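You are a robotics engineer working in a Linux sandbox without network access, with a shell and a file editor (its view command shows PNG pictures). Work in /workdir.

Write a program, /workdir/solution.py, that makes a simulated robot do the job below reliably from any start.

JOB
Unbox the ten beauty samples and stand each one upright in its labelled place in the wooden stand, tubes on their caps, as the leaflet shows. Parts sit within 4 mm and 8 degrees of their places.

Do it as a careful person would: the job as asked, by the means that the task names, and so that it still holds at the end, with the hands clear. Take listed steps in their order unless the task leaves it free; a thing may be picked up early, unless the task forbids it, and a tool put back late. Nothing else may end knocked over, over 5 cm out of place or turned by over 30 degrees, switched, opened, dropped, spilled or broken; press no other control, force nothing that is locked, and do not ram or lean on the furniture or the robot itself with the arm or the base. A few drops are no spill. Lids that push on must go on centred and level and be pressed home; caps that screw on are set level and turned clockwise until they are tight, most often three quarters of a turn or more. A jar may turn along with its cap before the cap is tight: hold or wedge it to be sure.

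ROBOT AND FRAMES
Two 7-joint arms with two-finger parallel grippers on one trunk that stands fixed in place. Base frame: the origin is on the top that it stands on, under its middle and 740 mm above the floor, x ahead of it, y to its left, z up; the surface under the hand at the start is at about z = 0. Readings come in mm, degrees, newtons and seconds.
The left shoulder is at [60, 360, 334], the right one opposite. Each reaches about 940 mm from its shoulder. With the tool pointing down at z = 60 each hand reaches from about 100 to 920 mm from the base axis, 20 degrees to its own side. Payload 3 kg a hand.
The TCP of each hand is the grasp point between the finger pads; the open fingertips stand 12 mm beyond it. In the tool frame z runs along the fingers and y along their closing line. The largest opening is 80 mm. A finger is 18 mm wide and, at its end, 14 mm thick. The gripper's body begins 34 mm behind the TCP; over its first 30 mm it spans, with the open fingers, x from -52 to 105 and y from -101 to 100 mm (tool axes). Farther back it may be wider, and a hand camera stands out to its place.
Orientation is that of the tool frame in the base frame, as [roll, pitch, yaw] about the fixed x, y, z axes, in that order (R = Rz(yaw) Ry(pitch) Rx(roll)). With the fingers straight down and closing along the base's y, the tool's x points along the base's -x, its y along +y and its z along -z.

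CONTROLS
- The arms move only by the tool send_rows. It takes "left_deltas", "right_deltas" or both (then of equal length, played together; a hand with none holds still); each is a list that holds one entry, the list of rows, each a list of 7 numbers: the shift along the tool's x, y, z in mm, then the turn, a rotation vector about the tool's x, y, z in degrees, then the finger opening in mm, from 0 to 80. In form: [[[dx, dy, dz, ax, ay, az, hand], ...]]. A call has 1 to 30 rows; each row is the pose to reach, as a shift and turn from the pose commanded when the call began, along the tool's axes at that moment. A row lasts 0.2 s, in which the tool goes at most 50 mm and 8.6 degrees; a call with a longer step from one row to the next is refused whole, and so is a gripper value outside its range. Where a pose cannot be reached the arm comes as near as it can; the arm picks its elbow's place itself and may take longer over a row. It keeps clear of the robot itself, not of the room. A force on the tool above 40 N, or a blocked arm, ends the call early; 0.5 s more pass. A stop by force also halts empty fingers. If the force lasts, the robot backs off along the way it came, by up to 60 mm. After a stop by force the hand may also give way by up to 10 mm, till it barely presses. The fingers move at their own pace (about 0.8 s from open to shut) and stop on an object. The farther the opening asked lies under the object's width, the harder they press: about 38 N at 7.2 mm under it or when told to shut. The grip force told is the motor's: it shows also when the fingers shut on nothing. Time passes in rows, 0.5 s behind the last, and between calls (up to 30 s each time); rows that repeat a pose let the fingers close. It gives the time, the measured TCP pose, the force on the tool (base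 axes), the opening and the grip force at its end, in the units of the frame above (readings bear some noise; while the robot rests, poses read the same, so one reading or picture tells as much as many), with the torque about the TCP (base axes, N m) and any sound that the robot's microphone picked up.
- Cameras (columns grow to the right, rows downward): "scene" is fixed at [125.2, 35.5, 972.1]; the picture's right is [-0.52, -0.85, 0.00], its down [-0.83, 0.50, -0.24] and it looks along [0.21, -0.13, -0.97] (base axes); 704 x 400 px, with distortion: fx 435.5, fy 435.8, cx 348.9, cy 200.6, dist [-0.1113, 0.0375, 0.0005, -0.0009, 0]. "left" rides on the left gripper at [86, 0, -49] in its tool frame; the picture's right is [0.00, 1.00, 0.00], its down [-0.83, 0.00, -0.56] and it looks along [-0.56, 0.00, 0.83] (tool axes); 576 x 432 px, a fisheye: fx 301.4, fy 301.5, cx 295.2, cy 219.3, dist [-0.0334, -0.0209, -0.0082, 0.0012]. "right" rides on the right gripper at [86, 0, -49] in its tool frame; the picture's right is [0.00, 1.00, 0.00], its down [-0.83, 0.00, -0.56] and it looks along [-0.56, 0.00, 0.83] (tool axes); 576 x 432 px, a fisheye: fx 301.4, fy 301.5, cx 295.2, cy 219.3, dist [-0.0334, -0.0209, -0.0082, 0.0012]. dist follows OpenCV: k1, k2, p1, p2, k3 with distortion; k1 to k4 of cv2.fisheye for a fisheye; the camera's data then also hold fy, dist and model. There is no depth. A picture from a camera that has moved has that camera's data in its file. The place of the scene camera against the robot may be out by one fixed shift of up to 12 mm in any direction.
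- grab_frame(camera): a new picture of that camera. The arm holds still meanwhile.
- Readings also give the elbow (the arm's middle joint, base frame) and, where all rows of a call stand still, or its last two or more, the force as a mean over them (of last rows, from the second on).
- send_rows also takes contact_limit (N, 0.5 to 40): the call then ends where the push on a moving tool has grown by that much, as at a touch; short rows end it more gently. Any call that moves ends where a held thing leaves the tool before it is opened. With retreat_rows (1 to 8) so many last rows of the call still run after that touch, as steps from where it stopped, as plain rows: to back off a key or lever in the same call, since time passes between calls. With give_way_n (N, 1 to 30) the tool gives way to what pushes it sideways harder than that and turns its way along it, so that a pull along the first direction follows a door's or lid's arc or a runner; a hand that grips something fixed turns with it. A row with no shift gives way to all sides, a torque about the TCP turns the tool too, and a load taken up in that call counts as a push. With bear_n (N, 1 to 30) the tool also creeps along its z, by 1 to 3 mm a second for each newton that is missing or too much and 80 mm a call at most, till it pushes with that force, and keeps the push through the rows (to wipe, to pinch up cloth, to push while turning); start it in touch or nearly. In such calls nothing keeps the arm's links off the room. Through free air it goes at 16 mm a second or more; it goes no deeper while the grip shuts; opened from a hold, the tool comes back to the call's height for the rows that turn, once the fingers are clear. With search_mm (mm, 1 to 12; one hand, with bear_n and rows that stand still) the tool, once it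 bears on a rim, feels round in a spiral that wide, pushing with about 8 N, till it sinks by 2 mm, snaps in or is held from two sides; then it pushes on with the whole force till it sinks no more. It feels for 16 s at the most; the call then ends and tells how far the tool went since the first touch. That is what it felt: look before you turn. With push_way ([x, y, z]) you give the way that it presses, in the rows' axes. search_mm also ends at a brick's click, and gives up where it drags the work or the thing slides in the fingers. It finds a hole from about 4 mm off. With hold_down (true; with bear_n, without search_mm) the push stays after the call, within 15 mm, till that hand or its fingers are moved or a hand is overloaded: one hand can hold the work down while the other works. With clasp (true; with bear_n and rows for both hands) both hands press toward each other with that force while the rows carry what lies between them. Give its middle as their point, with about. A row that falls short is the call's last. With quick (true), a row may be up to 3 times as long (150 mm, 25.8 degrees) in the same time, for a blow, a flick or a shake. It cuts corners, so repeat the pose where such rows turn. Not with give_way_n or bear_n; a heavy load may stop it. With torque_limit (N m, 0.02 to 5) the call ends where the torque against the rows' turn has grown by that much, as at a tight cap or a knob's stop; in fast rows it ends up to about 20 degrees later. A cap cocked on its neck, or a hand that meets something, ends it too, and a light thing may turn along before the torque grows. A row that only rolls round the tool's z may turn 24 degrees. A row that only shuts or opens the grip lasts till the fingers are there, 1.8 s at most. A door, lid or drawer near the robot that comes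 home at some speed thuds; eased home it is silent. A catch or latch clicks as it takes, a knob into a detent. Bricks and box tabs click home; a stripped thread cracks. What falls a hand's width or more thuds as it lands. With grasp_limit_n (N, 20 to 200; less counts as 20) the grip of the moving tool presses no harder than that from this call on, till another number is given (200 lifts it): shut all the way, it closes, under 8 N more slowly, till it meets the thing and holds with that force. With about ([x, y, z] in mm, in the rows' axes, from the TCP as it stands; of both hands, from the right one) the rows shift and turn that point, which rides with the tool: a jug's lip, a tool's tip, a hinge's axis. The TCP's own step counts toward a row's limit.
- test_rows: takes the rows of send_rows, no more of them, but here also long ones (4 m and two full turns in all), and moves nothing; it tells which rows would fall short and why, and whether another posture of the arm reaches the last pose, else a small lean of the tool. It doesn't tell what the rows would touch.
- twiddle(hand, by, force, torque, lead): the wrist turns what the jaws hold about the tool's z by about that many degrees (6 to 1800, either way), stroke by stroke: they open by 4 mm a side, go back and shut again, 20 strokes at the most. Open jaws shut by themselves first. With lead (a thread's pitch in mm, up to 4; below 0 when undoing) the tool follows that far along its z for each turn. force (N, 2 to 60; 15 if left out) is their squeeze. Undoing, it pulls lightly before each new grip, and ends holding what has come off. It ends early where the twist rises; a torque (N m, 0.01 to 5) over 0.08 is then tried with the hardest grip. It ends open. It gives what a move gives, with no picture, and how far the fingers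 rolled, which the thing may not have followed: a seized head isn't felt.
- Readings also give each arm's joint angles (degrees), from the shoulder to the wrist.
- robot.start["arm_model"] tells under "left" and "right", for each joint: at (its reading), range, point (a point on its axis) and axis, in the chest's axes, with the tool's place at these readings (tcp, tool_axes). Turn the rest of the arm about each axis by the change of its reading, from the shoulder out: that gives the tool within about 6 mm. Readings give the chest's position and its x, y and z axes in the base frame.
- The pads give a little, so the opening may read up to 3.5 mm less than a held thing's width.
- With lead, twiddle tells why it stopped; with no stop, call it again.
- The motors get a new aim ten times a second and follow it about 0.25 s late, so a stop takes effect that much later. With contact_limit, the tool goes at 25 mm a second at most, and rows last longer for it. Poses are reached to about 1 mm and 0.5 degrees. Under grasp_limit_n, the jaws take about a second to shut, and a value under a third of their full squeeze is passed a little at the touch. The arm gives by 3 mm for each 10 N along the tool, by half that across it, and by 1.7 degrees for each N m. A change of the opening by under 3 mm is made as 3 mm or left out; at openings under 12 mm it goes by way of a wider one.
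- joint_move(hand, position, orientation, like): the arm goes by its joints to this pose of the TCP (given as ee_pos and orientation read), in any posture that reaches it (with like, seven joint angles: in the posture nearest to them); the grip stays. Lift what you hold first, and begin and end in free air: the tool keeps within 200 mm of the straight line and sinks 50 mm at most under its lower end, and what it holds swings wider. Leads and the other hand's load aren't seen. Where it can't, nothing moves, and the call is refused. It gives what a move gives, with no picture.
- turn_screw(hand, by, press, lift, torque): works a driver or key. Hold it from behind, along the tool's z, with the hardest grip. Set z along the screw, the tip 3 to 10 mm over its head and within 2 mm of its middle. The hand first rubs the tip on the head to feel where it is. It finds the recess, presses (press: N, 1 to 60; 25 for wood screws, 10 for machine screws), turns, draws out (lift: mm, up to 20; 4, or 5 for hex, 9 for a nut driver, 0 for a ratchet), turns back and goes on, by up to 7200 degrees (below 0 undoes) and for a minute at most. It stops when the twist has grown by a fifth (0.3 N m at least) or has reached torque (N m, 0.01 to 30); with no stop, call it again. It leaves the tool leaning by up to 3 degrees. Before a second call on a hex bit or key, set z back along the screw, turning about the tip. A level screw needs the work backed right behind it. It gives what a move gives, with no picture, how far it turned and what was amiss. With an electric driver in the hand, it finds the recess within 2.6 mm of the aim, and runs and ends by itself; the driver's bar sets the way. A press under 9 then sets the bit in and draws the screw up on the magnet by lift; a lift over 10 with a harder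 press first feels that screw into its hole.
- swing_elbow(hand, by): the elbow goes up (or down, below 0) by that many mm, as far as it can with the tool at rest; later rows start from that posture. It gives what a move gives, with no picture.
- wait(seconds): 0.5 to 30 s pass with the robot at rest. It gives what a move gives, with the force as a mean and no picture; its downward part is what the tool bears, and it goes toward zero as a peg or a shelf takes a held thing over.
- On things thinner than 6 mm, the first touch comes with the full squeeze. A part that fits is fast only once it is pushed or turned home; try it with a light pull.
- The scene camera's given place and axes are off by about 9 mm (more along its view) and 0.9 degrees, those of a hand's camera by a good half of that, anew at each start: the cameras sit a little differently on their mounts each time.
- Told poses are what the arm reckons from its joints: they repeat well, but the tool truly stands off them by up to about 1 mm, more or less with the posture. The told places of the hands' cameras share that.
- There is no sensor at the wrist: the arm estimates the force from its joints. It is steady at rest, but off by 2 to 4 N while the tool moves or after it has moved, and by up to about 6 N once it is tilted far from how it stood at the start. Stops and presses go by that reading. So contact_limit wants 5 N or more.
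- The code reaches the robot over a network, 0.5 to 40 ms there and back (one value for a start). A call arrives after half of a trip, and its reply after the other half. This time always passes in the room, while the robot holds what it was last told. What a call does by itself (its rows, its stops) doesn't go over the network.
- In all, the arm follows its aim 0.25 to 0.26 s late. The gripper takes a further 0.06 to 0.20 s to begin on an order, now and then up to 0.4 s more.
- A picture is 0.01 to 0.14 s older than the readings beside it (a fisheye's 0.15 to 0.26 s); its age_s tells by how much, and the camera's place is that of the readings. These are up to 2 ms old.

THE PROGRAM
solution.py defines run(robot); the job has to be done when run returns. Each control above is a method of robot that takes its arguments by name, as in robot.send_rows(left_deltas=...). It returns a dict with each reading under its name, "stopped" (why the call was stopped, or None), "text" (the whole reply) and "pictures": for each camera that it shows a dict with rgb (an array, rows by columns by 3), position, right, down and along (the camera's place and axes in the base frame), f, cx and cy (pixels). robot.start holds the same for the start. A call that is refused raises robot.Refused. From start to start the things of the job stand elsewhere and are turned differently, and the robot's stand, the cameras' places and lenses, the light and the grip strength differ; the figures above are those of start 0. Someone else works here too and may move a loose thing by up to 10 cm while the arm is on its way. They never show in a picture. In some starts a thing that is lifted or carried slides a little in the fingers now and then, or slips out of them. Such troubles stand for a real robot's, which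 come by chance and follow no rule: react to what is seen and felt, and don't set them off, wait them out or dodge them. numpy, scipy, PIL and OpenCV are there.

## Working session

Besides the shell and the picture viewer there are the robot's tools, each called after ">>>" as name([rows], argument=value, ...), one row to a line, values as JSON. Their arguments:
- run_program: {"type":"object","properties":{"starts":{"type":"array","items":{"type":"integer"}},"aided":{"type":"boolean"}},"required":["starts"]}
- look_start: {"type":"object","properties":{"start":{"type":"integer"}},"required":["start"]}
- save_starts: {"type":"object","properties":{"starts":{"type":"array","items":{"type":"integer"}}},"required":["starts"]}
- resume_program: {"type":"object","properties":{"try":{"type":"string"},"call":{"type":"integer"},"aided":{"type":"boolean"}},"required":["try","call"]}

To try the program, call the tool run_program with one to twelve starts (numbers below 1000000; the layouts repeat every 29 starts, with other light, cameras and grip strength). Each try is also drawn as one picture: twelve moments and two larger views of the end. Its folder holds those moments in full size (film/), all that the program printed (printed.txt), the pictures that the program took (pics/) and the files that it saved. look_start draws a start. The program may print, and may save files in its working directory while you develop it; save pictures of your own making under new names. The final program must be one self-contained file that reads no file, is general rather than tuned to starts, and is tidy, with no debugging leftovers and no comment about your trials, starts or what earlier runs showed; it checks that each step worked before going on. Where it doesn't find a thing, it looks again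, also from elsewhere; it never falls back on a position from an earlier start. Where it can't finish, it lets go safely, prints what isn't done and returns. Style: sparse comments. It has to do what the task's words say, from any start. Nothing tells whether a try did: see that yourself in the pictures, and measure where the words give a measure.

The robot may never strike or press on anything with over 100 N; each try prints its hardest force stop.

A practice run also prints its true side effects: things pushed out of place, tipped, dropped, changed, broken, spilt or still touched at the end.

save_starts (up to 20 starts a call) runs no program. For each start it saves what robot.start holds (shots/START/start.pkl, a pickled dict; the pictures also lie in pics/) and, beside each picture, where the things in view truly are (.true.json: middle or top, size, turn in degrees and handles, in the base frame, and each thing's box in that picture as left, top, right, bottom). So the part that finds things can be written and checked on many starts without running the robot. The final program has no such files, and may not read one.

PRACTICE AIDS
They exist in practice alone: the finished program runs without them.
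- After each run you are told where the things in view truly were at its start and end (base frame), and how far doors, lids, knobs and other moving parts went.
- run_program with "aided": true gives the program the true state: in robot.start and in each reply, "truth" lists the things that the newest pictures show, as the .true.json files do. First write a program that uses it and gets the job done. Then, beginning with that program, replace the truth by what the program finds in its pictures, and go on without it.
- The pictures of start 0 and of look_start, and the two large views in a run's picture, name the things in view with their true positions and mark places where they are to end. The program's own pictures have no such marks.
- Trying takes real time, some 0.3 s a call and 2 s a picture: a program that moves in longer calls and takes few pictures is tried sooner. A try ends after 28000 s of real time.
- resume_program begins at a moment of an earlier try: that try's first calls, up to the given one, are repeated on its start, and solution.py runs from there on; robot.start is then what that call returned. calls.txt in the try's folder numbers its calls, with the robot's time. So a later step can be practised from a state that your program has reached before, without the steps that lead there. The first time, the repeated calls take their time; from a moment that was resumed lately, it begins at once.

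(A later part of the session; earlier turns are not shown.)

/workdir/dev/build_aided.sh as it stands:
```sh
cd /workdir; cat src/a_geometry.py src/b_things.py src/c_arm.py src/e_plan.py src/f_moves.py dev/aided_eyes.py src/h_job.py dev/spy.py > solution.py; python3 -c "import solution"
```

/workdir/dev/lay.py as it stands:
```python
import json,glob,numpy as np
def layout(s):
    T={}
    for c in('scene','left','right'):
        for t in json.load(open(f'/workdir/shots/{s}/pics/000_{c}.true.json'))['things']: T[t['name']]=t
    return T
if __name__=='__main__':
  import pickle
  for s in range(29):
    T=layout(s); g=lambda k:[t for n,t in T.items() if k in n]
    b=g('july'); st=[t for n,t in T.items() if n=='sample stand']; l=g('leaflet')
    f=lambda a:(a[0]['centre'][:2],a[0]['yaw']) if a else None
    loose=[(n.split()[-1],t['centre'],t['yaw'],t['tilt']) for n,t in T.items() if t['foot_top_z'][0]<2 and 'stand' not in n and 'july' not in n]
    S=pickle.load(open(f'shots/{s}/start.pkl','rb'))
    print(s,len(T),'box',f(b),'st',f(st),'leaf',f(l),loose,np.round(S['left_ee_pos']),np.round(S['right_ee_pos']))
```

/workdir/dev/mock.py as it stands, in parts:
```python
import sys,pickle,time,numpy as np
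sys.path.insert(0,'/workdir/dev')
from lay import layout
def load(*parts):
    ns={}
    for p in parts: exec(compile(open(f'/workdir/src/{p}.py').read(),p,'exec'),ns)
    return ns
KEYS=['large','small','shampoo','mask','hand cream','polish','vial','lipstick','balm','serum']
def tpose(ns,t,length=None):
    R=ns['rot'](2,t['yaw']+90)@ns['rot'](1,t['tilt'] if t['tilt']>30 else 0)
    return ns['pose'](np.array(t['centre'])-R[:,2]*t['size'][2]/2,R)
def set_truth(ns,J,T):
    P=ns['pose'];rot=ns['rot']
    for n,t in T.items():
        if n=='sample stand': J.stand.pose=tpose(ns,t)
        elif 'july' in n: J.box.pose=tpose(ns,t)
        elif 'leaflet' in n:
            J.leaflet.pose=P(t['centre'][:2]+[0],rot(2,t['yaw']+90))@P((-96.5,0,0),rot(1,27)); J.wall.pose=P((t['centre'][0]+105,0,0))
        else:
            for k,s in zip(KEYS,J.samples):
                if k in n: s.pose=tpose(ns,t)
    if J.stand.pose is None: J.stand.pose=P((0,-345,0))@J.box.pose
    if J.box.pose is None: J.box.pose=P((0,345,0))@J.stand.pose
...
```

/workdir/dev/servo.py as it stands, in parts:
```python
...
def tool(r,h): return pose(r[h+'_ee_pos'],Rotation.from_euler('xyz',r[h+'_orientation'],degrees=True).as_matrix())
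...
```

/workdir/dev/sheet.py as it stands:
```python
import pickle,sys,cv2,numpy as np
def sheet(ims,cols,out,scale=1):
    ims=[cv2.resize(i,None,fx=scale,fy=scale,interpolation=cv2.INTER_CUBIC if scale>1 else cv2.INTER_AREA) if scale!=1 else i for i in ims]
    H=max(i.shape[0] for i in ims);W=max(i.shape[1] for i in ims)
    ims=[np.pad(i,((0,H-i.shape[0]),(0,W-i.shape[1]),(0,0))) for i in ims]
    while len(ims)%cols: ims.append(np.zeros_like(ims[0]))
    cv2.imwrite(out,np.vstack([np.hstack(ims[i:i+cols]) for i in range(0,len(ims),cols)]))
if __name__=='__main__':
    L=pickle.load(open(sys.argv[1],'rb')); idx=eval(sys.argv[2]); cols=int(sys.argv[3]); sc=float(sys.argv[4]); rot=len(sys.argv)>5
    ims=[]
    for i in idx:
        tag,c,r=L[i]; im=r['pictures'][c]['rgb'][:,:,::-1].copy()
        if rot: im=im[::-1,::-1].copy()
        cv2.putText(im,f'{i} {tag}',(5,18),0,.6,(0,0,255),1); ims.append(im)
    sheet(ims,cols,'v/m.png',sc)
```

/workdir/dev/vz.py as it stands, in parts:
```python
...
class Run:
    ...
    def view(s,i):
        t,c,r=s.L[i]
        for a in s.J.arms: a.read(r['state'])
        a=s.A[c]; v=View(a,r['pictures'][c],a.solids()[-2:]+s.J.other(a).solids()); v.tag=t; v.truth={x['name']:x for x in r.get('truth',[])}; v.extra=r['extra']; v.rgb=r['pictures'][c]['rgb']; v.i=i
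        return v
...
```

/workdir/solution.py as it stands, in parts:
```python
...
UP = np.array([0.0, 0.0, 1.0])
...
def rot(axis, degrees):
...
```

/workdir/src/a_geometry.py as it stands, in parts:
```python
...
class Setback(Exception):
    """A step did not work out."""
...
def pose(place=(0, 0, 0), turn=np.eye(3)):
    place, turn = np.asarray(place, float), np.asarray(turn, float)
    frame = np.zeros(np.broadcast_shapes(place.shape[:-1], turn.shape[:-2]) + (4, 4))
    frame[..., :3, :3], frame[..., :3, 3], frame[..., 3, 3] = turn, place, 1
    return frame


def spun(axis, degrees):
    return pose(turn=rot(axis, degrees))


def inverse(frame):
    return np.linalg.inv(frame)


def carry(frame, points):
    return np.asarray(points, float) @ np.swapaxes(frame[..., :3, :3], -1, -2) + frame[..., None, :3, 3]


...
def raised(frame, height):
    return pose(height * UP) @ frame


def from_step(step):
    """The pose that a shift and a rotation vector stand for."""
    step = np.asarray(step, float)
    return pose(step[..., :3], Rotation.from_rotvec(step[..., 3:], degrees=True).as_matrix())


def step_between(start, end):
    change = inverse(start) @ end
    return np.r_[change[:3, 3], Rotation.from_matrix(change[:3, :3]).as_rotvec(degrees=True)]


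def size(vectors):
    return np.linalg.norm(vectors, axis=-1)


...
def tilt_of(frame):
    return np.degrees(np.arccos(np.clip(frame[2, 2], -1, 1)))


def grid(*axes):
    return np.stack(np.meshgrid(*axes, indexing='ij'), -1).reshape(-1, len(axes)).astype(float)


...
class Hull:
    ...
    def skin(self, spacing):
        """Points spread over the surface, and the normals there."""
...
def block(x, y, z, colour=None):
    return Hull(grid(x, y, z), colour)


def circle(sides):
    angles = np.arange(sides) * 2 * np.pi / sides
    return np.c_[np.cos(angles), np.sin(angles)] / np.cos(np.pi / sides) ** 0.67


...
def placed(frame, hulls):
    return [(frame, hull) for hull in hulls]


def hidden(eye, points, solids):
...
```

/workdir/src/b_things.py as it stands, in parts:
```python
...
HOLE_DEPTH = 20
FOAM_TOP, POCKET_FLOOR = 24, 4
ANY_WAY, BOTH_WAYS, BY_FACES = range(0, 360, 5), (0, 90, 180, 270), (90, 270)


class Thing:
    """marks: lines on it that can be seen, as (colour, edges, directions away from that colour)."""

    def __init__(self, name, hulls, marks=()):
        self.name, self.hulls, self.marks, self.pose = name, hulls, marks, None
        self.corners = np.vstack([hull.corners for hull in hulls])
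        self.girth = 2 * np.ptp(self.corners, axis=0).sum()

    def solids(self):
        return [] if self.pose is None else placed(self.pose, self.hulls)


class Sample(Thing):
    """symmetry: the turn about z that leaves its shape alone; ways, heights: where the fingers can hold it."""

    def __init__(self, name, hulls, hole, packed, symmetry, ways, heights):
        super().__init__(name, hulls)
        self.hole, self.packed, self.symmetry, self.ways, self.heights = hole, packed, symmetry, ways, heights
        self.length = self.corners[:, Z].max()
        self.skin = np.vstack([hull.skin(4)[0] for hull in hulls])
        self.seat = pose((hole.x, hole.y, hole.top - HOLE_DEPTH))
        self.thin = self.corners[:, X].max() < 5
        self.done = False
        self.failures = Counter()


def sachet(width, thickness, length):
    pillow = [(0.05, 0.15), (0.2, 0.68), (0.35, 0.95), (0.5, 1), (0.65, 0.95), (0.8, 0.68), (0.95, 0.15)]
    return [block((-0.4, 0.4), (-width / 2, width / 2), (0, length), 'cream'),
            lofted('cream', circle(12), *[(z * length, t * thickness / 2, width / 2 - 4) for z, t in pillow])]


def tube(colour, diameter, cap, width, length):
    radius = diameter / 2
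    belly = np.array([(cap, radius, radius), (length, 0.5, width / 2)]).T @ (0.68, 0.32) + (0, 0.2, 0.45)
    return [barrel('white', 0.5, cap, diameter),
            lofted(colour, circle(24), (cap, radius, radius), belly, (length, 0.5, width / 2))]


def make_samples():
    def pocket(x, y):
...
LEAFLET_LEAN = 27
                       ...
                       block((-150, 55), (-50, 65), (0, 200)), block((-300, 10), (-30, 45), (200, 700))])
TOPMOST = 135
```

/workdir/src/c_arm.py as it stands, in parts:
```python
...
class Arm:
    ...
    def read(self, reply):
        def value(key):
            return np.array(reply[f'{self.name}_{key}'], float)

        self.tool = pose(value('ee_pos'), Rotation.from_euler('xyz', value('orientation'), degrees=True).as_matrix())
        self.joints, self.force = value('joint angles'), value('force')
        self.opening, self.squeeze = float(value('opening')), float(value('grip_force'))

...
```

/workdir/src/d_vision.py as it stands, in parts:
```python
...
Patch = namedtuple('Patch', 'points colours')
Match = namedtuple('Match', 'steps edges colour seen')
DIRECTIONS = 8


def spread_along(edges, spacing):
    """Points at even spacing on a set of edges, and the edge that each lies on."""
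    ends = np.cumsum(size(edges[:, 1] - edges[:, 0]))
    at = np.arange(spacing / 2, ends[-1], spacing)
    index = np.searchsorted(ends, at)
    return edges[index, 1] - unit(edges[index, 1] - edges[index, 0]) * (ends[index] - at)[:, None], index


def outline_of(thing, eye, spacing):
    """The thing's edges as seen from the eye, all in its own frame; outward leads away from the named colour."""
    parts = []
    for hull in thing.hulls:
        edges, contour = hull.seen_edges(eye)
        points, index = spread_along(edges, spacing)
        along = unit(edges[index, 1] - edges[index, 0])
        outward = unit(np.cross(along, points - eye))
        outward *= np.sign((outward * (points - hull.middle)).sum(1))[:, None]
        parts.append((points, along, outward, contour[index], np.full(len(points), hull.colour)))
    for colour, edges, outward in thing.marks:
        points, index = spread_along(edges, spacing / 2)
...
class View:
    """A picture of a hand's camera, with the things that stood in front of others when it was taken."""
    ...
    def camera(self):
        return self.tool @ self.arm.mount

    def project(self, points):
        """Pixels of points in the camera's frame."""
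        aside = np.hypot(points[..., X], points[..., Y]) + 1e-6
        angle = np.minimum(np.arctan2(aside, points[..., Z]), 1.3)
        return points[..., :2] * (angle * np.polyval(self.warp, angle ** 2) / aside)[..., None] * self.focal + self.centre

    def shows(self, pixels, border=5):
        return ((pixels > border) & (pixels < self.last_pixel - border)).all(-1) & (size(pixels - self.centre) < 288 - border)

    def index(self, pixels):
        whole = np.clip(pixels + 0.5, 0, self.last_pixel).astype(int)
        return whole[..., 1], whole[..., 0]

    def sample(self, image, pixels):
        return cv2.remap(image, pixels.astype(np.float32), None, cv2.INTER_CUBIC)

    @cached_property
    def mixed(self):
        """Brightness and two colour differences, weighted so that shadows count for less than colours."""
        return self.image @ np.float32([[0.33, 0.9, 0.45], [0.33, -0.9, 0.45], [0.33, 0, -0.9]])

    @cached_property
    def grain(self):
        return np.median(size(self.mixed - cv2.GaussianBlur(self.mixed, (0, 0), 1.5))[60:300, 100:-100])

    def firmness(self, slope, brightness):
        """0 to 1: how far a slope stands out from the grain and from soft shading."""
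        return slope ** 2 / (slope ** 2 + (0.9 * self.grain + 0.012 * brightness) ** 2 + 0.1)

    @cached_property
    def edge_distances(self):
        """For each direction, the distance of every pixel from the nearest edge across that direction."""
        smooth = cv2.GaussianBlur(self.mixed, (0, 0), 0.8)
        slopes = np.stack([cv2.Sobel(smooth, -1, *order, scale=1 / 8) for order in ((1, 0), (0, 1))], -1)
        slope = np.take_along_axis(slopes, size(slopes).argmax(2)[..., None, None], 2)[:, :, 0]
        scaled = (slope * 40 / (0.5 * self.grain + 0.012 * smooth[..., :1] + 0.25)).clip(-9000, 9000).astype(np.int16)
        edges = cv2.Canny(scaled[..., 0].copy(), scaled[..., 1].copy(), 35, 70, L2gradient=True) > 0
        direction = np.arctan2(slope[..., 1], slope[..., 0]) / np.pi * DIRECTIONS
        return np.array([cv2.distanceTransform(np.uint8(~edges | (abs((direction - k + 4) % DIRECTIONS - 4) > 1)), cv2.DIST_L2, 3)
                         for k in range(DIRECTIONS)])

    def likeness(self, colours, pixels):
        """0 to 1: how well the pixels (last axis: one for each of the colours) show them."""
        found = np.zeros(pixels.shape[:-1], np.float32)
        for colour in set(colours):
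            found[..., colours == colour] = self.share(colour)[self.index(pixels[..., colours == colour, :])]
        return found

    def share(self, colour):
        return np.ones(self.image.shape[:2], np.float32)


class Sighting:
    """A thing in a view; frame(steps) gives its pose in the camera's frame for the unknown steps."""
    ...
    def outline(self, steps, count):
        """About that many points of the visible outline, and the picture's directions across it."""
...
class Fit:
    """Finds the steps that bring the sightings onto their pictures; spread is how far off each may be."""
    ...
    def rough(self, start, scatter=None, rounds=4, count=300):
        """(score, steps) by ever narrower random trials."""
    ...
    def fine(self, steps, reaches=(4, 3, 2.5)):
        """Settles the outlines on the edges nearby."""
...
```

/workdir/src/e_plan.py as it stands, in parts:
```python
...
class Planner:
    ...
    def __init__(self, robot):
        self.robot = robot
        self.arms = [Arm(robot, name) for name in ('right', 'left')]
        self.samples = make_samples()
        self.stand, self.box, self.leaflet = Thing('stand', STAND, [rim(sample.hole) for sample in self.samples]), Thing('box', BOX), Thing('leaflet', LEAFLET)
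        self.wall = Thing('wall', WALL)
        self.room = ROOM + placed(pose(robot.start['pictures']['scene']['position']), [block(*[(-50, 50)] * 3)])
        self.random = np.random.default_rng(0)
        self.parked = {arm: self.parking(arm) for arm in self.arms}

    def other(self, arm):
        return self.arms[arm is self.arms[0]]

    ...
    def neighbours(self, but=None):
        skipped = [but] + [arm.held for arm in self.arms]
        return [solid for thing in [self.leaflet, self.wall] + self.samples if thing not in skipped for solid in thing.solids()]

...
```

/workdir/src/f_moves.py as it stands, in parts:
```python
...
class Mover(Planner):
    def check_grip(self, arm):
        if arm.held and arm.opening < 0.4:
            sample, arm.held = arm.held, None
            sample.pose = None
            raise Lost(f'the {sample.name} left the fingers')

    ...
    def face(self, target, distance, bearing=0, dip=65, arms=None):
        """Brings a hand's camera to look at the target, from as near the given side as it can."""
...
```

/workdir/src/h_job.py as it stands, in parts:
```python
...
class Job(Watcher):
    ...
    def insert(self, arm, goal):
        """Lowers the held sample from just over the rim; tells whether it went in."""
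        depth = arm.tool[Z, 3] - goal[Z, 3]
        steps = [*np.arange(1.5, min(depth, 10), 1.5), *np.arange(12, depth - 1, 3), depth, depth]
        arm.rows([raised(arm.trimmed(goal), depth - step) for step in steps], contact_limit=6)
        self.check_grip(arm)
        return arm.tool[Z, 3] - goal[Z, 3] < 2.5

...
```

View /workdir/v/t1.png

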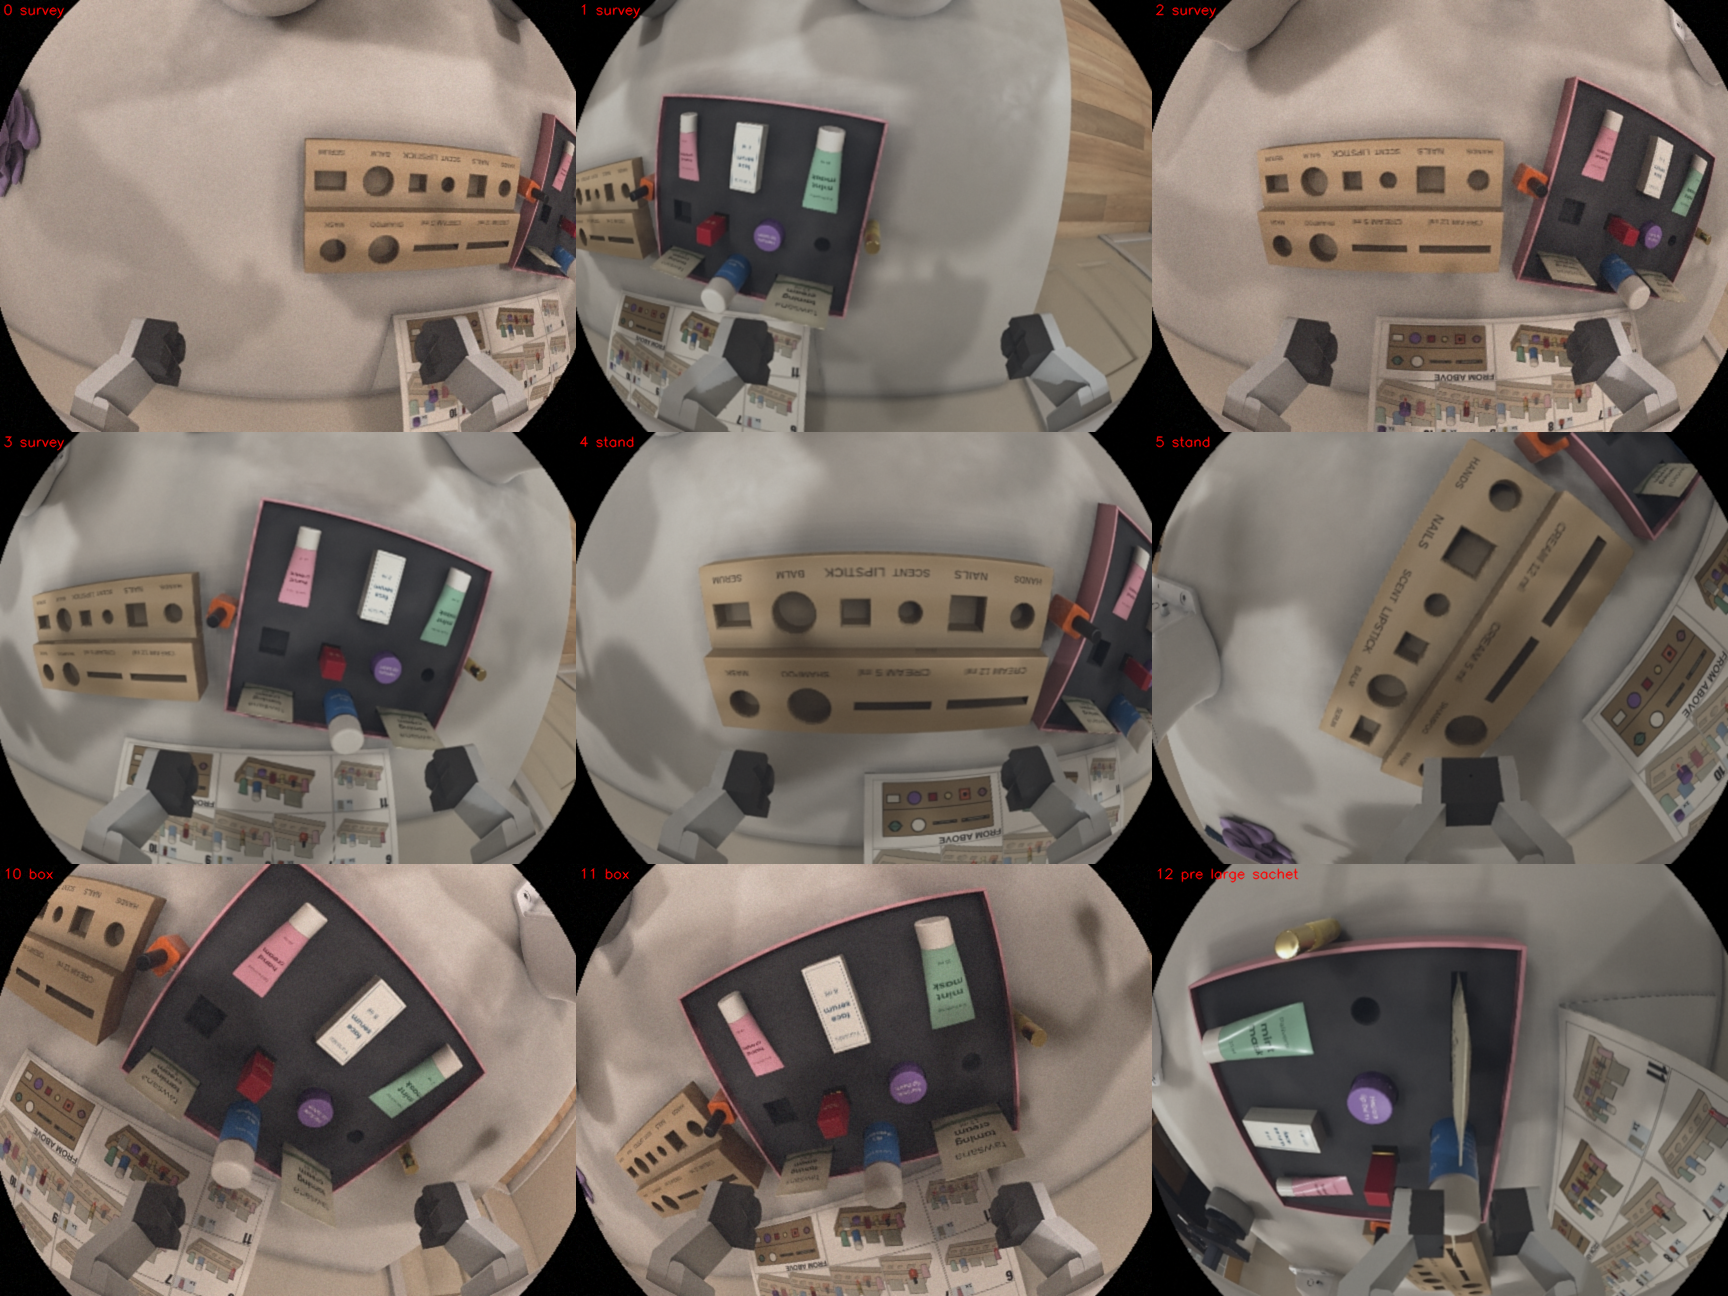

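```bash
cd /workdir; python3 - <<'E'
import re
p='src/d_vision.py'; s=open(p).read()
s=s.replace('''DIRECTIONS = 8

''','''DIRECTIONS = 8

# A tint is (log red/green, log blue/green); light is the log of the brightness against the table's.
Colour = namedtuple('Colour', 'pale full tolerance darkest brightest')
COLOURS = {
    'cream': Colour((0.02, -0.06), (0.05, -0.13), 0.045, -1.1, 0.3),
    'blue': Colour((-0.13, 0.19), (-0.45, 0.42), 0.08, -2, 0.3),
    'pink': Colour((0.17, 0.06), (0.32, 0.12), 0.06, -1, 0.5),
    'rose': Colour((0.14, 0.06), (0.3, 0.07), 0.07, -1.3, 0.5),
    'orange': Colour((0.28, -0.06), (0.62, -0.3), 0.11, -1.5, 0.4),
    'red': Colour((0.38, 0.14), (1.0, 0.2), 0.11, -2, 0),
    'gold': Colour((0.07, -0.11), (0.22, -0.4), 0.09, -1.5, 0.8),
    'yellow': Colour((0.05, -0.17), (0.11, -0.46), 0.06, -1.3, 0.5),
    'mint': Colour((-0.14, -0.07), (-0.28, -0.09), 0.055, -1.2, 0.5),
    'purple': Colour((0.09, 0.24), (0.19, 0.46), 0.07, -1.6, 0.3),
    'wood': Colour((0.08, -0.1), (0.13, -0.18), 0.05, -1.1, 0.2),
    'white': Colour((0, 0), (0, 0.02), 0.07, -0.9, 2),
    'dark': Colour((-0.02, 0.08), (-0.04, 0.12), 0.06, -2, -0.5),
    'black': Colour((0, 0.04), (0, 0.1), 0.09, -3, -0.6),
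}

''',1)
s=s.replace('''    def share(self, colour):
        return np.ones(self.image.shape[:2], np.float32)
''','''    @cached_property
    def tint_and_light(self):
        """Both with the camera's cast and gain taken out, by the bright grey parts of the picture."""
        logs = np.log(self.image + 6)
        tint, light = logs[..., ::2] - logs[..., 1:2], logs.mean(-1)
        middle = np.s_[20:300:3, 60:-60:3]
        bright = tint[middle][light[middle] > np.percentile(light[middle], 60)]
        warmth = bright[:, 0] - bright[:, 1]
        return tint - np.median(bright[warmth <= np.percentile(warmth, 40)], 0), light - np.percentile(light[middle], 80)

    def share(self, name):
        if name not in self.shares:
            (tint, light), colour = self.tint_and_light, COLOURS[name]
            way = np.subtract(colour.full, colour.pale, dtype=np.float32)
            tint = tint - np.float32(colour.pale)
            off = size(tint - (tint @ way / (way @ way)).clip(0, 1)[..., None] * way) / colour.tolerance
            beyond = (light - light.clip(colour.darkest, colour.brightest)) / 0.2
            self.shares[name] = np.exp(-off ** 2 - beyond ** 2).astype(np.float16)
        return self.shares[name]
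''')
open(p,'w').write(s)
E
cat > dev/t2.py <<'E'
from vz import *
names=list(COLOURS)
pal={'cream':(150,230,255),'blue':(255,80,0),'pink':(200,130,255),'rose':(150,100,200),'orange':(0,140,255),'red':(0,0,255),'gold':(0,170,200),'yellow':(0,255,255),'mint':(100,255,100),'purple':(255,0,170),'wood':(40,80,130),'white':(255,255,255),'dark':(90,60,60),'black':(40,40,40)}
rows=[]
for name,idx in (('012_start20',(3,11)),('012_start27',(2,10)),('012_start15',(3,11)),('010_start2',(2,8))):
    R=Run(name); row=[]
    for i in idx:
        v=R.view(i); S=np.array([v.share(n) for n in names]).astype(np.float32); k=S.argmax(0)
        im=(np.array([pal[n] for n in names])[k]*S.max(0)[...,None]).astype(np.uint8)
        row+=[v.rgb[:,:,::-1],im]
    rows.append(np.hstack(row))
cv2.imwrite('v/t1.png',cv2.resize(np.vstack(rows),None,fx=.8,fy=.8,interpolation=cv2.INTER_AREA))
E
dev/py dev/t2.py
```

```text
(no output)
```

View /workdir/v/t1.png

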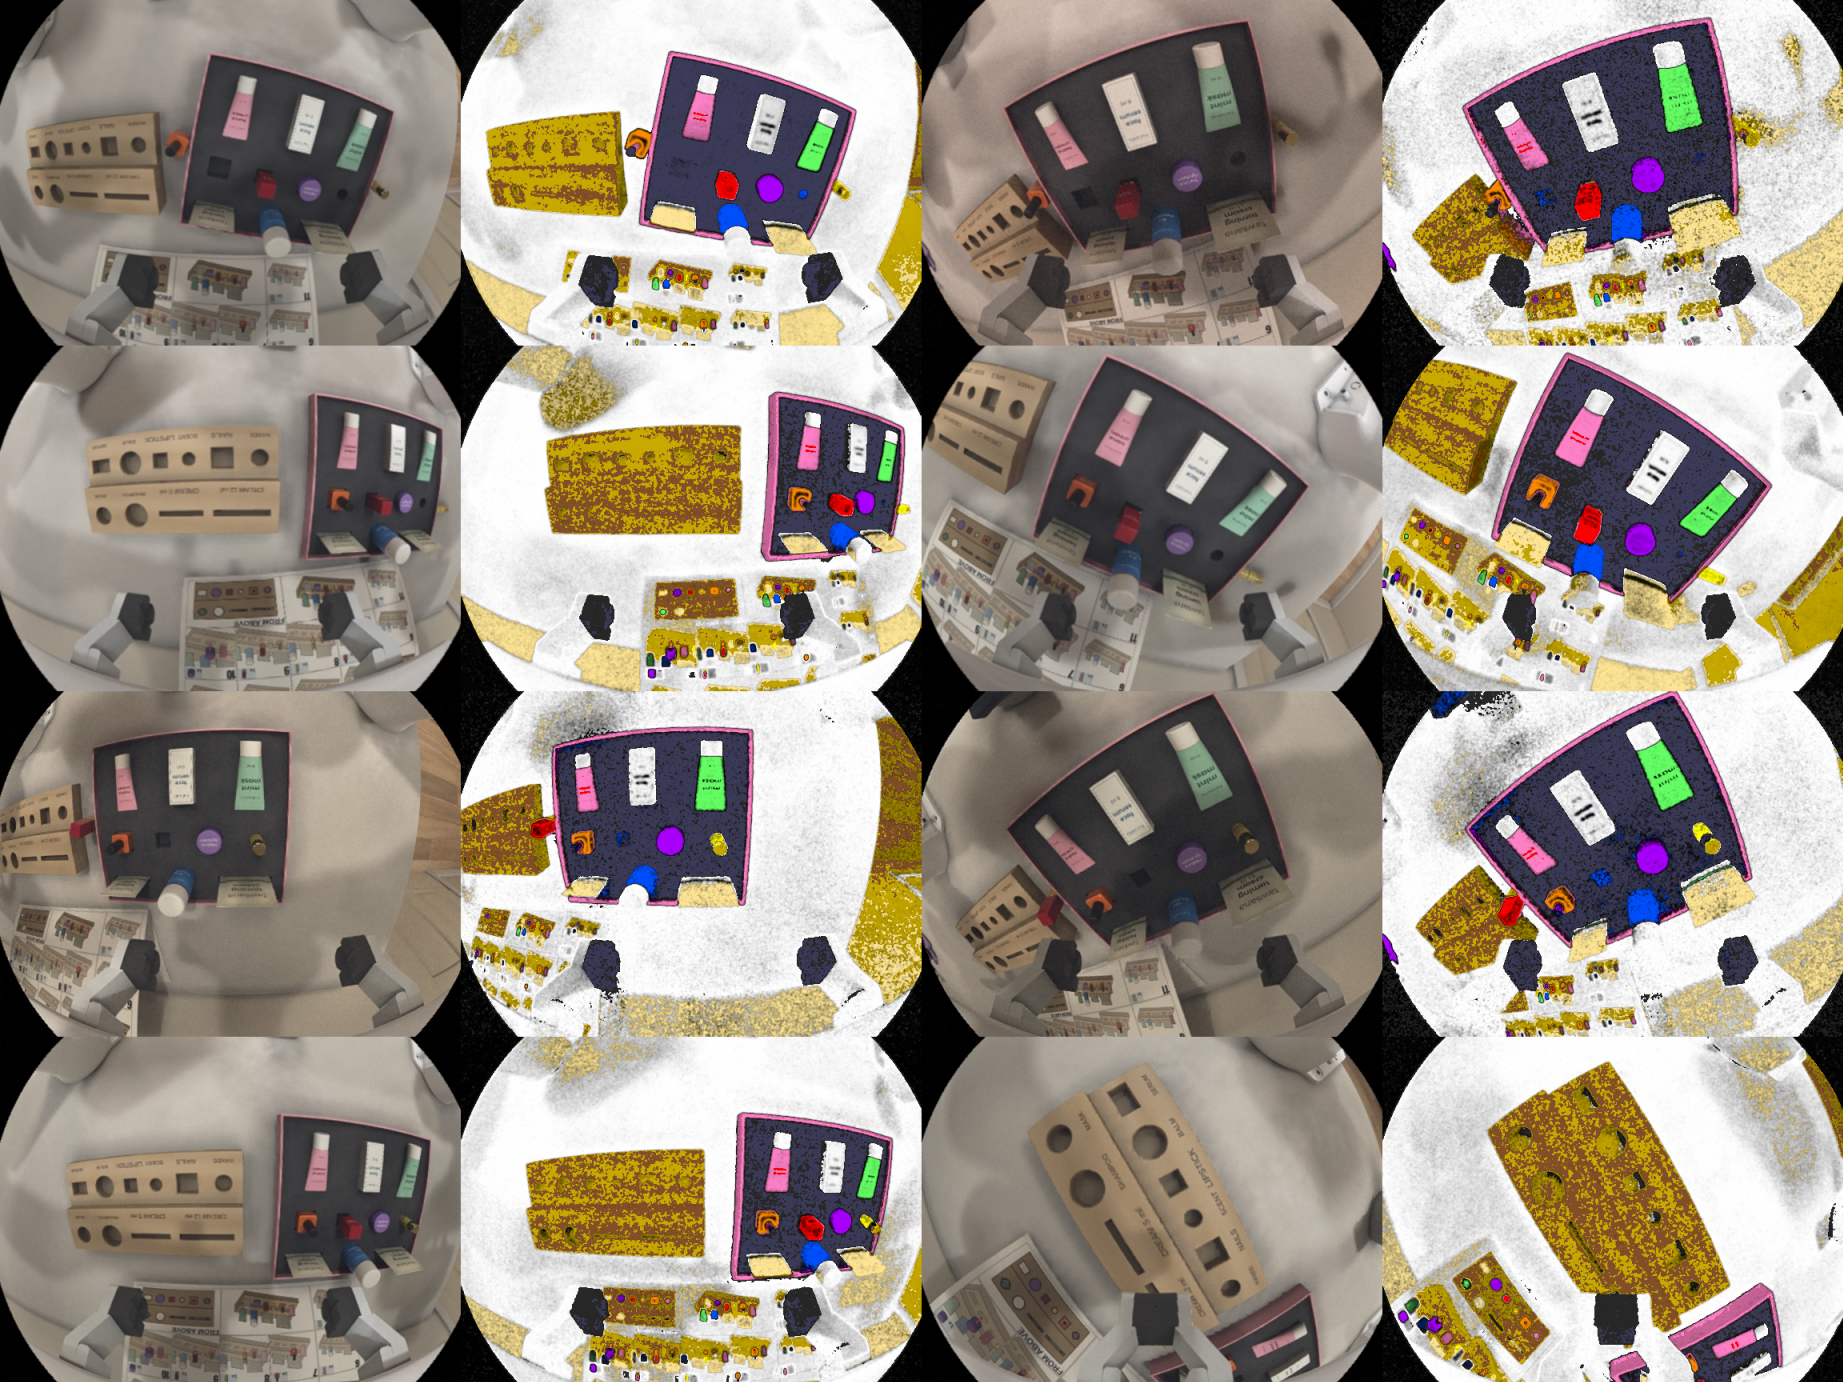

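```bash
cd /workdir; cp -r src src_ctx3; python3 - <<'E'
p='src/b_things.py'; s=open(p).read()
old=s[s.index('class Thing:'):s.index('def sachet(')]
new='''class Thing:
    """symmetry: the turn about z that leaves its shape alone; marks: (colour, edges, directions away from it)."""

    def __init__(self, name, hulls, symmetry=360, marks=()):
        self.name, self.hulls, self.symmetry, self.marks = name, hulls, symmetry, marks
        self.pose = self.last_place = None
        self.corners = np.vstack([hull.corners for hull in hulls])
        self.girth = 2 * np.ptp(self.corners, axis=0).sum()
        self.length = self.corners[:, Z].max()
        self.body = max(hulls, key=lambda hull: hull.half.prod())
        self.rests = [pose()]

    def solids(self):
        return [] if self.pose is None else placed(self.pose, self.hulls)

    def middle(self, at):
        return carry(at, [self.length / 2 * UP])[..., 0, :]

    def forget(self):
        if self.pose is not None:
            self.pose, self.last_place = None, self.middle(self.pose)


class Sample(Thing):
    """packed: its pose in the box; ways, heights: where the fingers can hold it from above."""

    def __init__(self, name, hulls, hole, packed, symmetry, ways, heights):
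        super().__init__(name, hulls, symmetry)
        self.hole, self.packed, self.ways, self.heights = hole, packed, ways, heights
        self.skin = np.vstack([hull.skin(4)[0] for hull in hulls])
        self.thin = self.corners[:, X].max() < 5
        self.seat = pose((hole.x, hole.y, hole.top - HOLE_DEPTH)) @ (SACHET_LEAN if self.thin else pose())
        turns = [pose(), spun(Y, max(90, tilt_of(packed)))]
        if symmetry == 180 and not self.thin:
            turns.append(spun(Y, 90) @ spun(Z, 90))
        if len(hulls) == 1 or symmetry == 10:
            turns.append(spun(Y, 180))
        self.rests = [raised(turn, -carry(turn, self.corners)[:, Z].min()) for turn in turns]
        self.done = False
        self.failures = Counter()


'''
s=s.replace(old,new)
s=s.replace('''ANY_WAY, BOTH''','''SACHET_LEAN = pose((1.3, 0, 0), rot(Y, 2.5))
ANY_WAY, BOTH''')
s=s.replace('TOPMOST = 135\n','''TOPMOST = 135
UNEXPLORED = placed(pose(), [block((100, 800), (-900, 900), (0, TOPMOST))])
FAR_SIDE = placed(pose(), [block((480, 800), (-900, 900), (0, 270)), block((670, 970), (-1500, 1500), (0, 1500))])
''')
open(p,'w').write(s)

p='src/d_vision.py'; s=open(p).read()
s=s.replace("""    'dark': Colour""","""    'bright': Colour((0, 0), (0, 0.02), 0.08, 0.35, 2),
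    'dark': Colour""")
s=s.replace("Match = namedtuple('Match', 'steps edges colour seen')","Match = namedtuple('Match', 'steps edges colour seen pose', defaults=(None,))")
open(p,'w').write(s)
E
cat > src/g_watch.py <<'E'


# ---------------------------------------------------------------- finding and following the things

# How far a pose may be off: along x, y, z in mm, and round them in degrees.
SETTLED = (2, 2, 0.7, 1, 1, 2.5)
TUMBLED = (6, 6, 5, 8, 8, 12)
HOLDER_SETTLED = (1.5, 1.5, 0.7, 0.1, 0.1, 0.4)
HOLDER_SOUGHT = (12, 12, 5, 0.5, 0.5, 4)
TABLE = grid(np.arange(40, 700, 5), np.arange(-750, 751, 5), [0]).reshape(132, -1, 3)


def levelled(frame):
    return pose(frame[:3, 3] * (1, 1, 0), rot(Z, np.degrees(np.arctan2(frame[Y, X], frame[X, X]))))


def believed(match):
    return match.seen >= 12 and match.edges > 0.5 and match.colour > 0.35


def merit(match):
    return (match.edges + 0.5 * match.colour) * match.seen / (match.seen + 10)


def evidence(views, colours, points, blockers):
    """0 to 1: how well points (last but one axis: one for each of the colours) show those colours."""
    total, count = 0, 0.5
    for view in views:
        pixels = view.project(carry(inverse(view.camera), points))
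        seen = view.shows(pixels)
        seen[seen] = ~hidden(view.camera[:3, 3], points[seen], view.blockers + blockers)
        total, count = total + seen * view.likeness(np.array(colours), pixels), count + seen
    return total / count


class Watcher(Mover):
    def snap(self, arm):
        arm.rows([arm.aim])
        self.check_grip(arm)
        picture = self.robot.grab_frame(camera=arm.name)['pictures'][arm.name]
        return View(arm, picture, arm.solids()[-2:] + self.other(arm).solids())

    def look(self, target, distance, bearing=0, dip=65, arms=None):
        return self.snap(self.face(np.asarray(target, float), distance, bearing, dip, arms))

    def scenery(self, but):
        return [solid for thing in [self.stand, self.box] + self.samples if thing is not but for solid in thing.solids()]

    def fit(self, thing, views, guess, spread, pivot=None, rounds=4):
        """Moves the guess along and round the pivot's axes till it matches the pictures."""
        pivot = pose(thing.middle(guess)) if pivot is None else pivot
        rest, scenery = inverse(pivot) @ guess, self.scenery(thing)

        def sighting(view):
            toward = inverse(view.camera) @ pivot
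            return Sighting(view, thing, lambda steps: toward @ from_step(steps) @ rest, view.blockers + scenery)

        fit = Fit([sighting(view) for view in views], spread)
        match = fit.fine(fit.rough(np.zeros(6), rounds=rounds)[1] if rounds else np.zeros(6))
        return match._replace(pose=pivot @ from_step(match.steps) @ rest)

    def table_top(self):
        """A grid of points on the table, the foam and the stand."""
        points = TABLE.copy()
        for frame, hull in self.stand.solids() + self.box.solids()[:1]:
            over = (abs(carry(inverse(frame), TABLE) - hull.middle) < hull.half)[..., :2].all(-1)
            points[over, Z] = hull.corners[:, Z].max()
        return points

    def candidates(self, thing, views, count):
        """Resting poses at which the pictures show the thing's colours."""
        blockers, reach = self.neighbours(thing), thing.girth / 70
        telltale = 'bright' if thing.body.colour == 'white' else thing.body.colour
        probes = [(hull.middle + 0.8 * (corner - hull.middle), telltale if hull is thing.body else hull.colour)
                  for hull in thing.hulls for corner in hull.skin(thing.girth / 18)[0]]
        probes, colours = map(np.array, zip(*probes))
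        poses = []
        for rest in thing.rests:
            heart = carry(rest, [thing.body.middle])[0]
            top = self.table_top()
            shown = evidence(views, [telltale], (top + heart * UP)[:, :, None], blockers)[..., 0]
            shown = cv2.GaussianBlur(shown, (0, 0), reach / 5) - cv2.GaussianBlur(shown, (0, 0), reach)
            peaks = np.flatnonzero(shown == cv2.dilate(shown, np.ones((5, 5))))
            peaks = top.reshape(-1, 3)[peaks[np.argsort(-shown.flat[peaks])[:6]]]
            turn = thing.symmetry if tilt_of(rest) % 180 < 1 else 360
            for x, y, angle in grid(*[(-reach, 0, reach)] * 2, np.arange(0, turn, 10) - turn // 20 * 10):
                poses.extend(pose(peaks + (x, y, 0), rot(Z, angle)) @ pose(heart * (-1, -1, 0)) @ rest)
        poses = np.array(poses)
        scores = evidence(views, colours, carry(poses, probes), blockers).mean(1)
        ends = carry(poses, thing.corners[[0, -1]] * UP + (thing.symmetry == 360) * thing.body.middle)
        found = []
        for _ in range(count):
            best = scores.argmax()
            found.append(poses[best])
            scores[size(ends - ends[best]).max(1) < 4 * reach] = -1
        return found

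    def search(self, thing, views, spread):
        matches = [self.fit(thing, views, guess, spread, rounds=5) for guess in self.candidates(thing, views, 4)]
        return max(matches, key=merit)

    def calibrate(self, arm, views):
        """Finds how the camera really sits on the hand, from pictures of the stand."""
        def sighting(view):
            return Sighting(view, self.stand, lambda steps: inverse(view.camera @ from_step(steps[..., :6]))
                            @ levelled(self.stand.pose) @ from_step(steps[..., 6:]), view.blockers + self.scenery(self.stand))

        fit = Fit([sighting(view) for view in views if view.arm is arm], (4, 4, 6, 0.6, 0.6, 0.6, 5, 5, 0.7, 0.05, 0.05, 1))
        match = fit.fine(fit.rough(np.zeros(12), rounds=6)[1], (5, 4, 3, 2.5, 2))
        if match.edges < 0.8:
            raise Setback(f'the pictures of the {arm.name} camera do not agree')
        arm.mount = arm.mount @ from_step(match.steps[:6])
        self.stand.pose = levelled(self.stand.pose) @ from_step(match.steps[6:])

    def find_leaflet(self, views):
        """Its plane is the one on which the print of all pictures falls together."""
        sheet = grid([0], range(-450, 451, 4), range(8, 130, 4))
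        middle = (self.stand.pose[:3, 3] + self.box.pose[:3, 3]) / 2
        prints = [np.tanh((cv2.GaussianBlur(light, (0, 0), 1.5) - cv2.GaussianBlur(light, (0, 0), 5)) * 8)
                  for light in (view.tint_and_light[1] for view in views)]

        def plane(x, turn):
            return pose((x, middle[Y], 0), rot(Z, turn) @ rot(Y, LEAFLET_LEAN))

        def agreement(option):
            pixels = [view.project(carry(inverse(view.camera) @ plane(*option), sheet)) for view in views]
            shades = np.array([image[view.index(at)] * view.shows(at) for image, view, at in zip(prints, views, pixels)])
            return (shades.sum(0) ** 2 - (shades ** 2).sum(0)).sum()

        best = max(grid(middle[X] + np.arange(120, 330, 4), range(-12, 13, 3)), key=agreement)
        self.leaflet.pose = plane(*max(best + grid(range(-3, 4), range(-2, 3)), key=agreement))
        self.wall.pose = pose((self.leaflet.pose[X, 3] + 200, 0, 0))
E
cat > dev/vz.py <<'E'
import sys,pickle,time,copy; sys.path.insert(0,'/workdir/dev')
from mock import *
from sheet import sheet
np.set_printoptions(precision=2,suppress=True,linewidth=220)
import os
ns=load(*sorted(f[:-3] for f in os.listdir('/workdir/src') if f.endswith('.py') and f[0] in os.environ.get('PARTS','abcdefg'))); globals().update(ns)
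class Run:
    def __init__(s,name,cal=True):
        s.name=name; s.L=pickle.load(open(f'/workdir/runs/{name}/log.pkl','rb')); s.start,s.calls=pickle.load(open(f'/workdir/runs/{name}/calls.pkl','rb'))
        s.J=Watcher(s); s.A={a.name:a for a in s.J.arms}
        f=f'/workdir/v/mount_{name}.pkl'
        if cal and os.path.exists(f):
            for a,m in zip(s.J.arms,pickle.load(open(f,'rb'))): a.mount=m
        elif cal and 'mounts' in s.L[-1][2]['extra']:
            for a,m in zip(s.J.arms,s.L[-1][2]['extra']['mounts']): a.mount=m
    def view(s,i):
        t,c,r=s.L[i]
        for a in s.J.arms: a.read(r['state'])
        a=s.A[c]; v=View(a,r['pictures'][c],a.solids()[-2:]+s.J.other(a).solids()); v.tag=t; v.truth={x['name']:x for x in r.get('truth',[])}; v.extra=r['extra']; v.rgb=r['pictures'][c]['rgb']; v.i=i
        return v
    def true(s,views,x):
        k={'stand':'sample stand','box':'july','leaflet':'leaflet'}.get(x.name) or KEYS[s.J.samples.index(x)]
        for v in views:
            for n,t in v.truth.items():
                if k in n and ('leaflet' in n)==(k=='leaflet'): return t
    def restore(s,v):
        for x in s.J.samples: x.pose=v.extra['poses'][x.name]
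        for k in('stand','box','leaflet','wall'):
            if k in v.extra: getattr(s.J,k).pose=v.extra[k]
    def world(s,v):
        s.restore(v)
        T={n:t for n,t in v.truth.items()}
        for n,t in T.items():
            if n=='sample stand': s.J.stand.pose=tpose(ns,t)
            elif 'july' in n: s.J.box.pose=tpose(ns,t)
            for k,x in zip(KEYS,s.J.samples):
                if k in n and 'leaflet' not in n and (x.pose is None or t['tilt']<3): x.pose=tpose(ns,t)
        if v.extra['held']:
            x=[x for x in s.J.samples if x.name==v.extra['held']][0]; x.pose=v.tool@inverse(v.extra['hold'])
    def blockers(s,v,thing):
        return v.blockers+[q for x in s.J.samples+[s.J.stand,s.J.box] if x is not thing for q in x.solids()]
def draw(im,sg,steps,sc,col=(0,0,255),count=400):
    o,_=sg.outline(steps,count)
    for p,c in zip(sg.pixels(o.points,steps),o.contour): cv2.circle(im,tuple(((p+.5)*sc*8-4).astype(int)),8 if sc>1.5 else 4,col if c else (255,255,0),-1,cv2.LINE_AA,3)
def big(v,sc,gain=1): return cv2.convertScaleAbs(cv2.resize(v.rgb[:,:,::-1],None,fx=sc,fy=sc,interpolation=cv2.INTER_CUBIC),alpha=gain)
RUNS=['012_start28','012_start15','012_start27','012_start20','011_start15','011_start28','010_start2']
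def crop(v,sg,steps,H=420,W=300,gain=1.3,over=True):
    uv=sg.pixels(sg.thing.corners,steps); c=(uv.min(0)+uv.max(0))/2; sc=min(W/(np.ptp(uv[:,0])+24),H/(np.ptp(uv[:,1])+24),6)
    M=np.array([[-sc,0,W/2+sc*c[0]],[0,-sc,H/2+sc*c[1]]]); im=cv2.warpAffine(v.rgb[:,:,::-1],M,(W,H),flags=cv2.INTER_CUBIC)
    im=(255*(im/255.*gain).clip(0,1)**.8).astype(np.uint8)
    if over:
        o,_=sg.outline(steps,160)
        for p,k in zip(sg.pixels(o.points,steps),o.contour): cv2.circle(im,tuple(((M[:,:2]@p+M[:,2])*8).astype(int)),7,(0,255,0) if k else (255,255,0),-1,cv2.LINE_AA,3)
    return im
def label(im,s):
    for i,t in enumerate(s.split('\n')): cv2.putText(im,t,(3,14+15*i),0,.45,(0,0,255),1,cv2.LINE_AA)
    return im
def at(R,v,x,P): return Sighting(v,x,lambda p:inverse(v.camera)@P,R.blockers(v,x))
def show(R,v,x,P,text='',**k): return label(crop(v,at(R,v,x,P),np.zeros(6),**k),f'{v.i} {v.tag}\n{text}')
def yaw(P): return np.degrees(np.arctan2(-P[0,1],P[1,1]))
def fm(m): return f'e{m.edges:.2f} c{m.colour:.2f} n{m.seen}'
E
sed -i "s/self.stand, self.box, self.leaflet = Thing('stand', STAND, \[rim(sample.hole) for sample in self.samples\]), Thing('box', BOX), Thing('leaflet', LEAFLET)/self.stand = Thing('stand', STAND, marks=[rim(sample.hole) for sample in self.samples])\n        self.box, self.leaflet = Thing('box', BOX, 180), Thing('leaflet', LEAFLET)/" src/e_plan.py
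cat > dev/t3.py <<'E'
from vz import *
for name in eval(sys.argv[1]):
    R=Run(name,False); J=R.J; V=[R.view(i) for i in range(12)]; print(name)
    def err(x,P):
        t=R.true(V,x); return f"{x.middle(P)-t['centre']} yaw {yaw(P):.1f}/{t['yaw']+90} tilt {tilt_of(P):.1f}/{t['tilt']}"
    for x in (J.stand,J.box):
        t=time.time(); m=J.search(x,V[:4],HOLDER_SOUGHT); x.pose=levelled(m.pose); print('  ',x.name,fm(m),err(x,m.pose),round(time.time()-t,1))
    for a in J.arms[::-1]:
        t=time.time(); J.calibrate(a,V[:10]); print('   cal',a.name,step_between(Run(name).A[a.name].mount,a.mount),err(J.stand,J.stand.pose),round(time.time()-t,1))
    m=J.fit(J.box,V,J.box.pose,(5,5,.7,.1,.1,1)); J.box.pose=m.pose; print('   box',fm(m),err(J.box,m.pose))
    t=time.time(); J.find_leaflet(V); tr=R.true(V,J.leaflet); P=pose(tr['centre'][:2]+[0],rot(2,tr['yaw']+90))@pose((-96.5,0,0),rot(1,27)); print('   leaflet',step_between(P,J.leaflet.pose),round(time.time()-t,1))
    for x in J.samples: x.pose=J.box.pose@x.packed
    for x in J.samples:
        t=time.time(); m=J.fit(x,V,x.pose,SETTLED); print('  ',x.name,fm(m),err(x,m.pose),round(time.time()-t,1)); x.pose=m.pose if believed(m) else None
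    for x in J.samples:
        if x.pose is None:
            t=time.time(); m=J.search(x,V,TUMBLED); print('   SEARCH',x.name,fm(m),err(x,m.pose),round(time.time()-t,1))
E
dev/py dev/t3.py "RUNS[1:4]"
```

```text
012_start15
   stand e0.52 c0.81 n2262 [ -2.49 -52.04  -6.76] yaw 0.8/0.0 tilt 1.0/0 1.5
   box e0.59 c0.57 n1687 [-6.69  3.58  4.31] yaw 0.1/0.0 tilt 0.3/0 1.3Traceback (most recent call last):
  File "/workdir/dev/t3.py", line 9, in <module>
    t=time.time(); J.calibrate(a,V[:10]); print('   cal',a.name,step_between(Run(name).A[a.name].mount,a.mount),err(J.stand,J.stand.pose),round(time.time()-t,1))
                   ~~~~~~~~~~~^^^^^^^^^^
  File "g_watch", line 111, in calibrate
Setback: the pictures of the left camera do not agree
```

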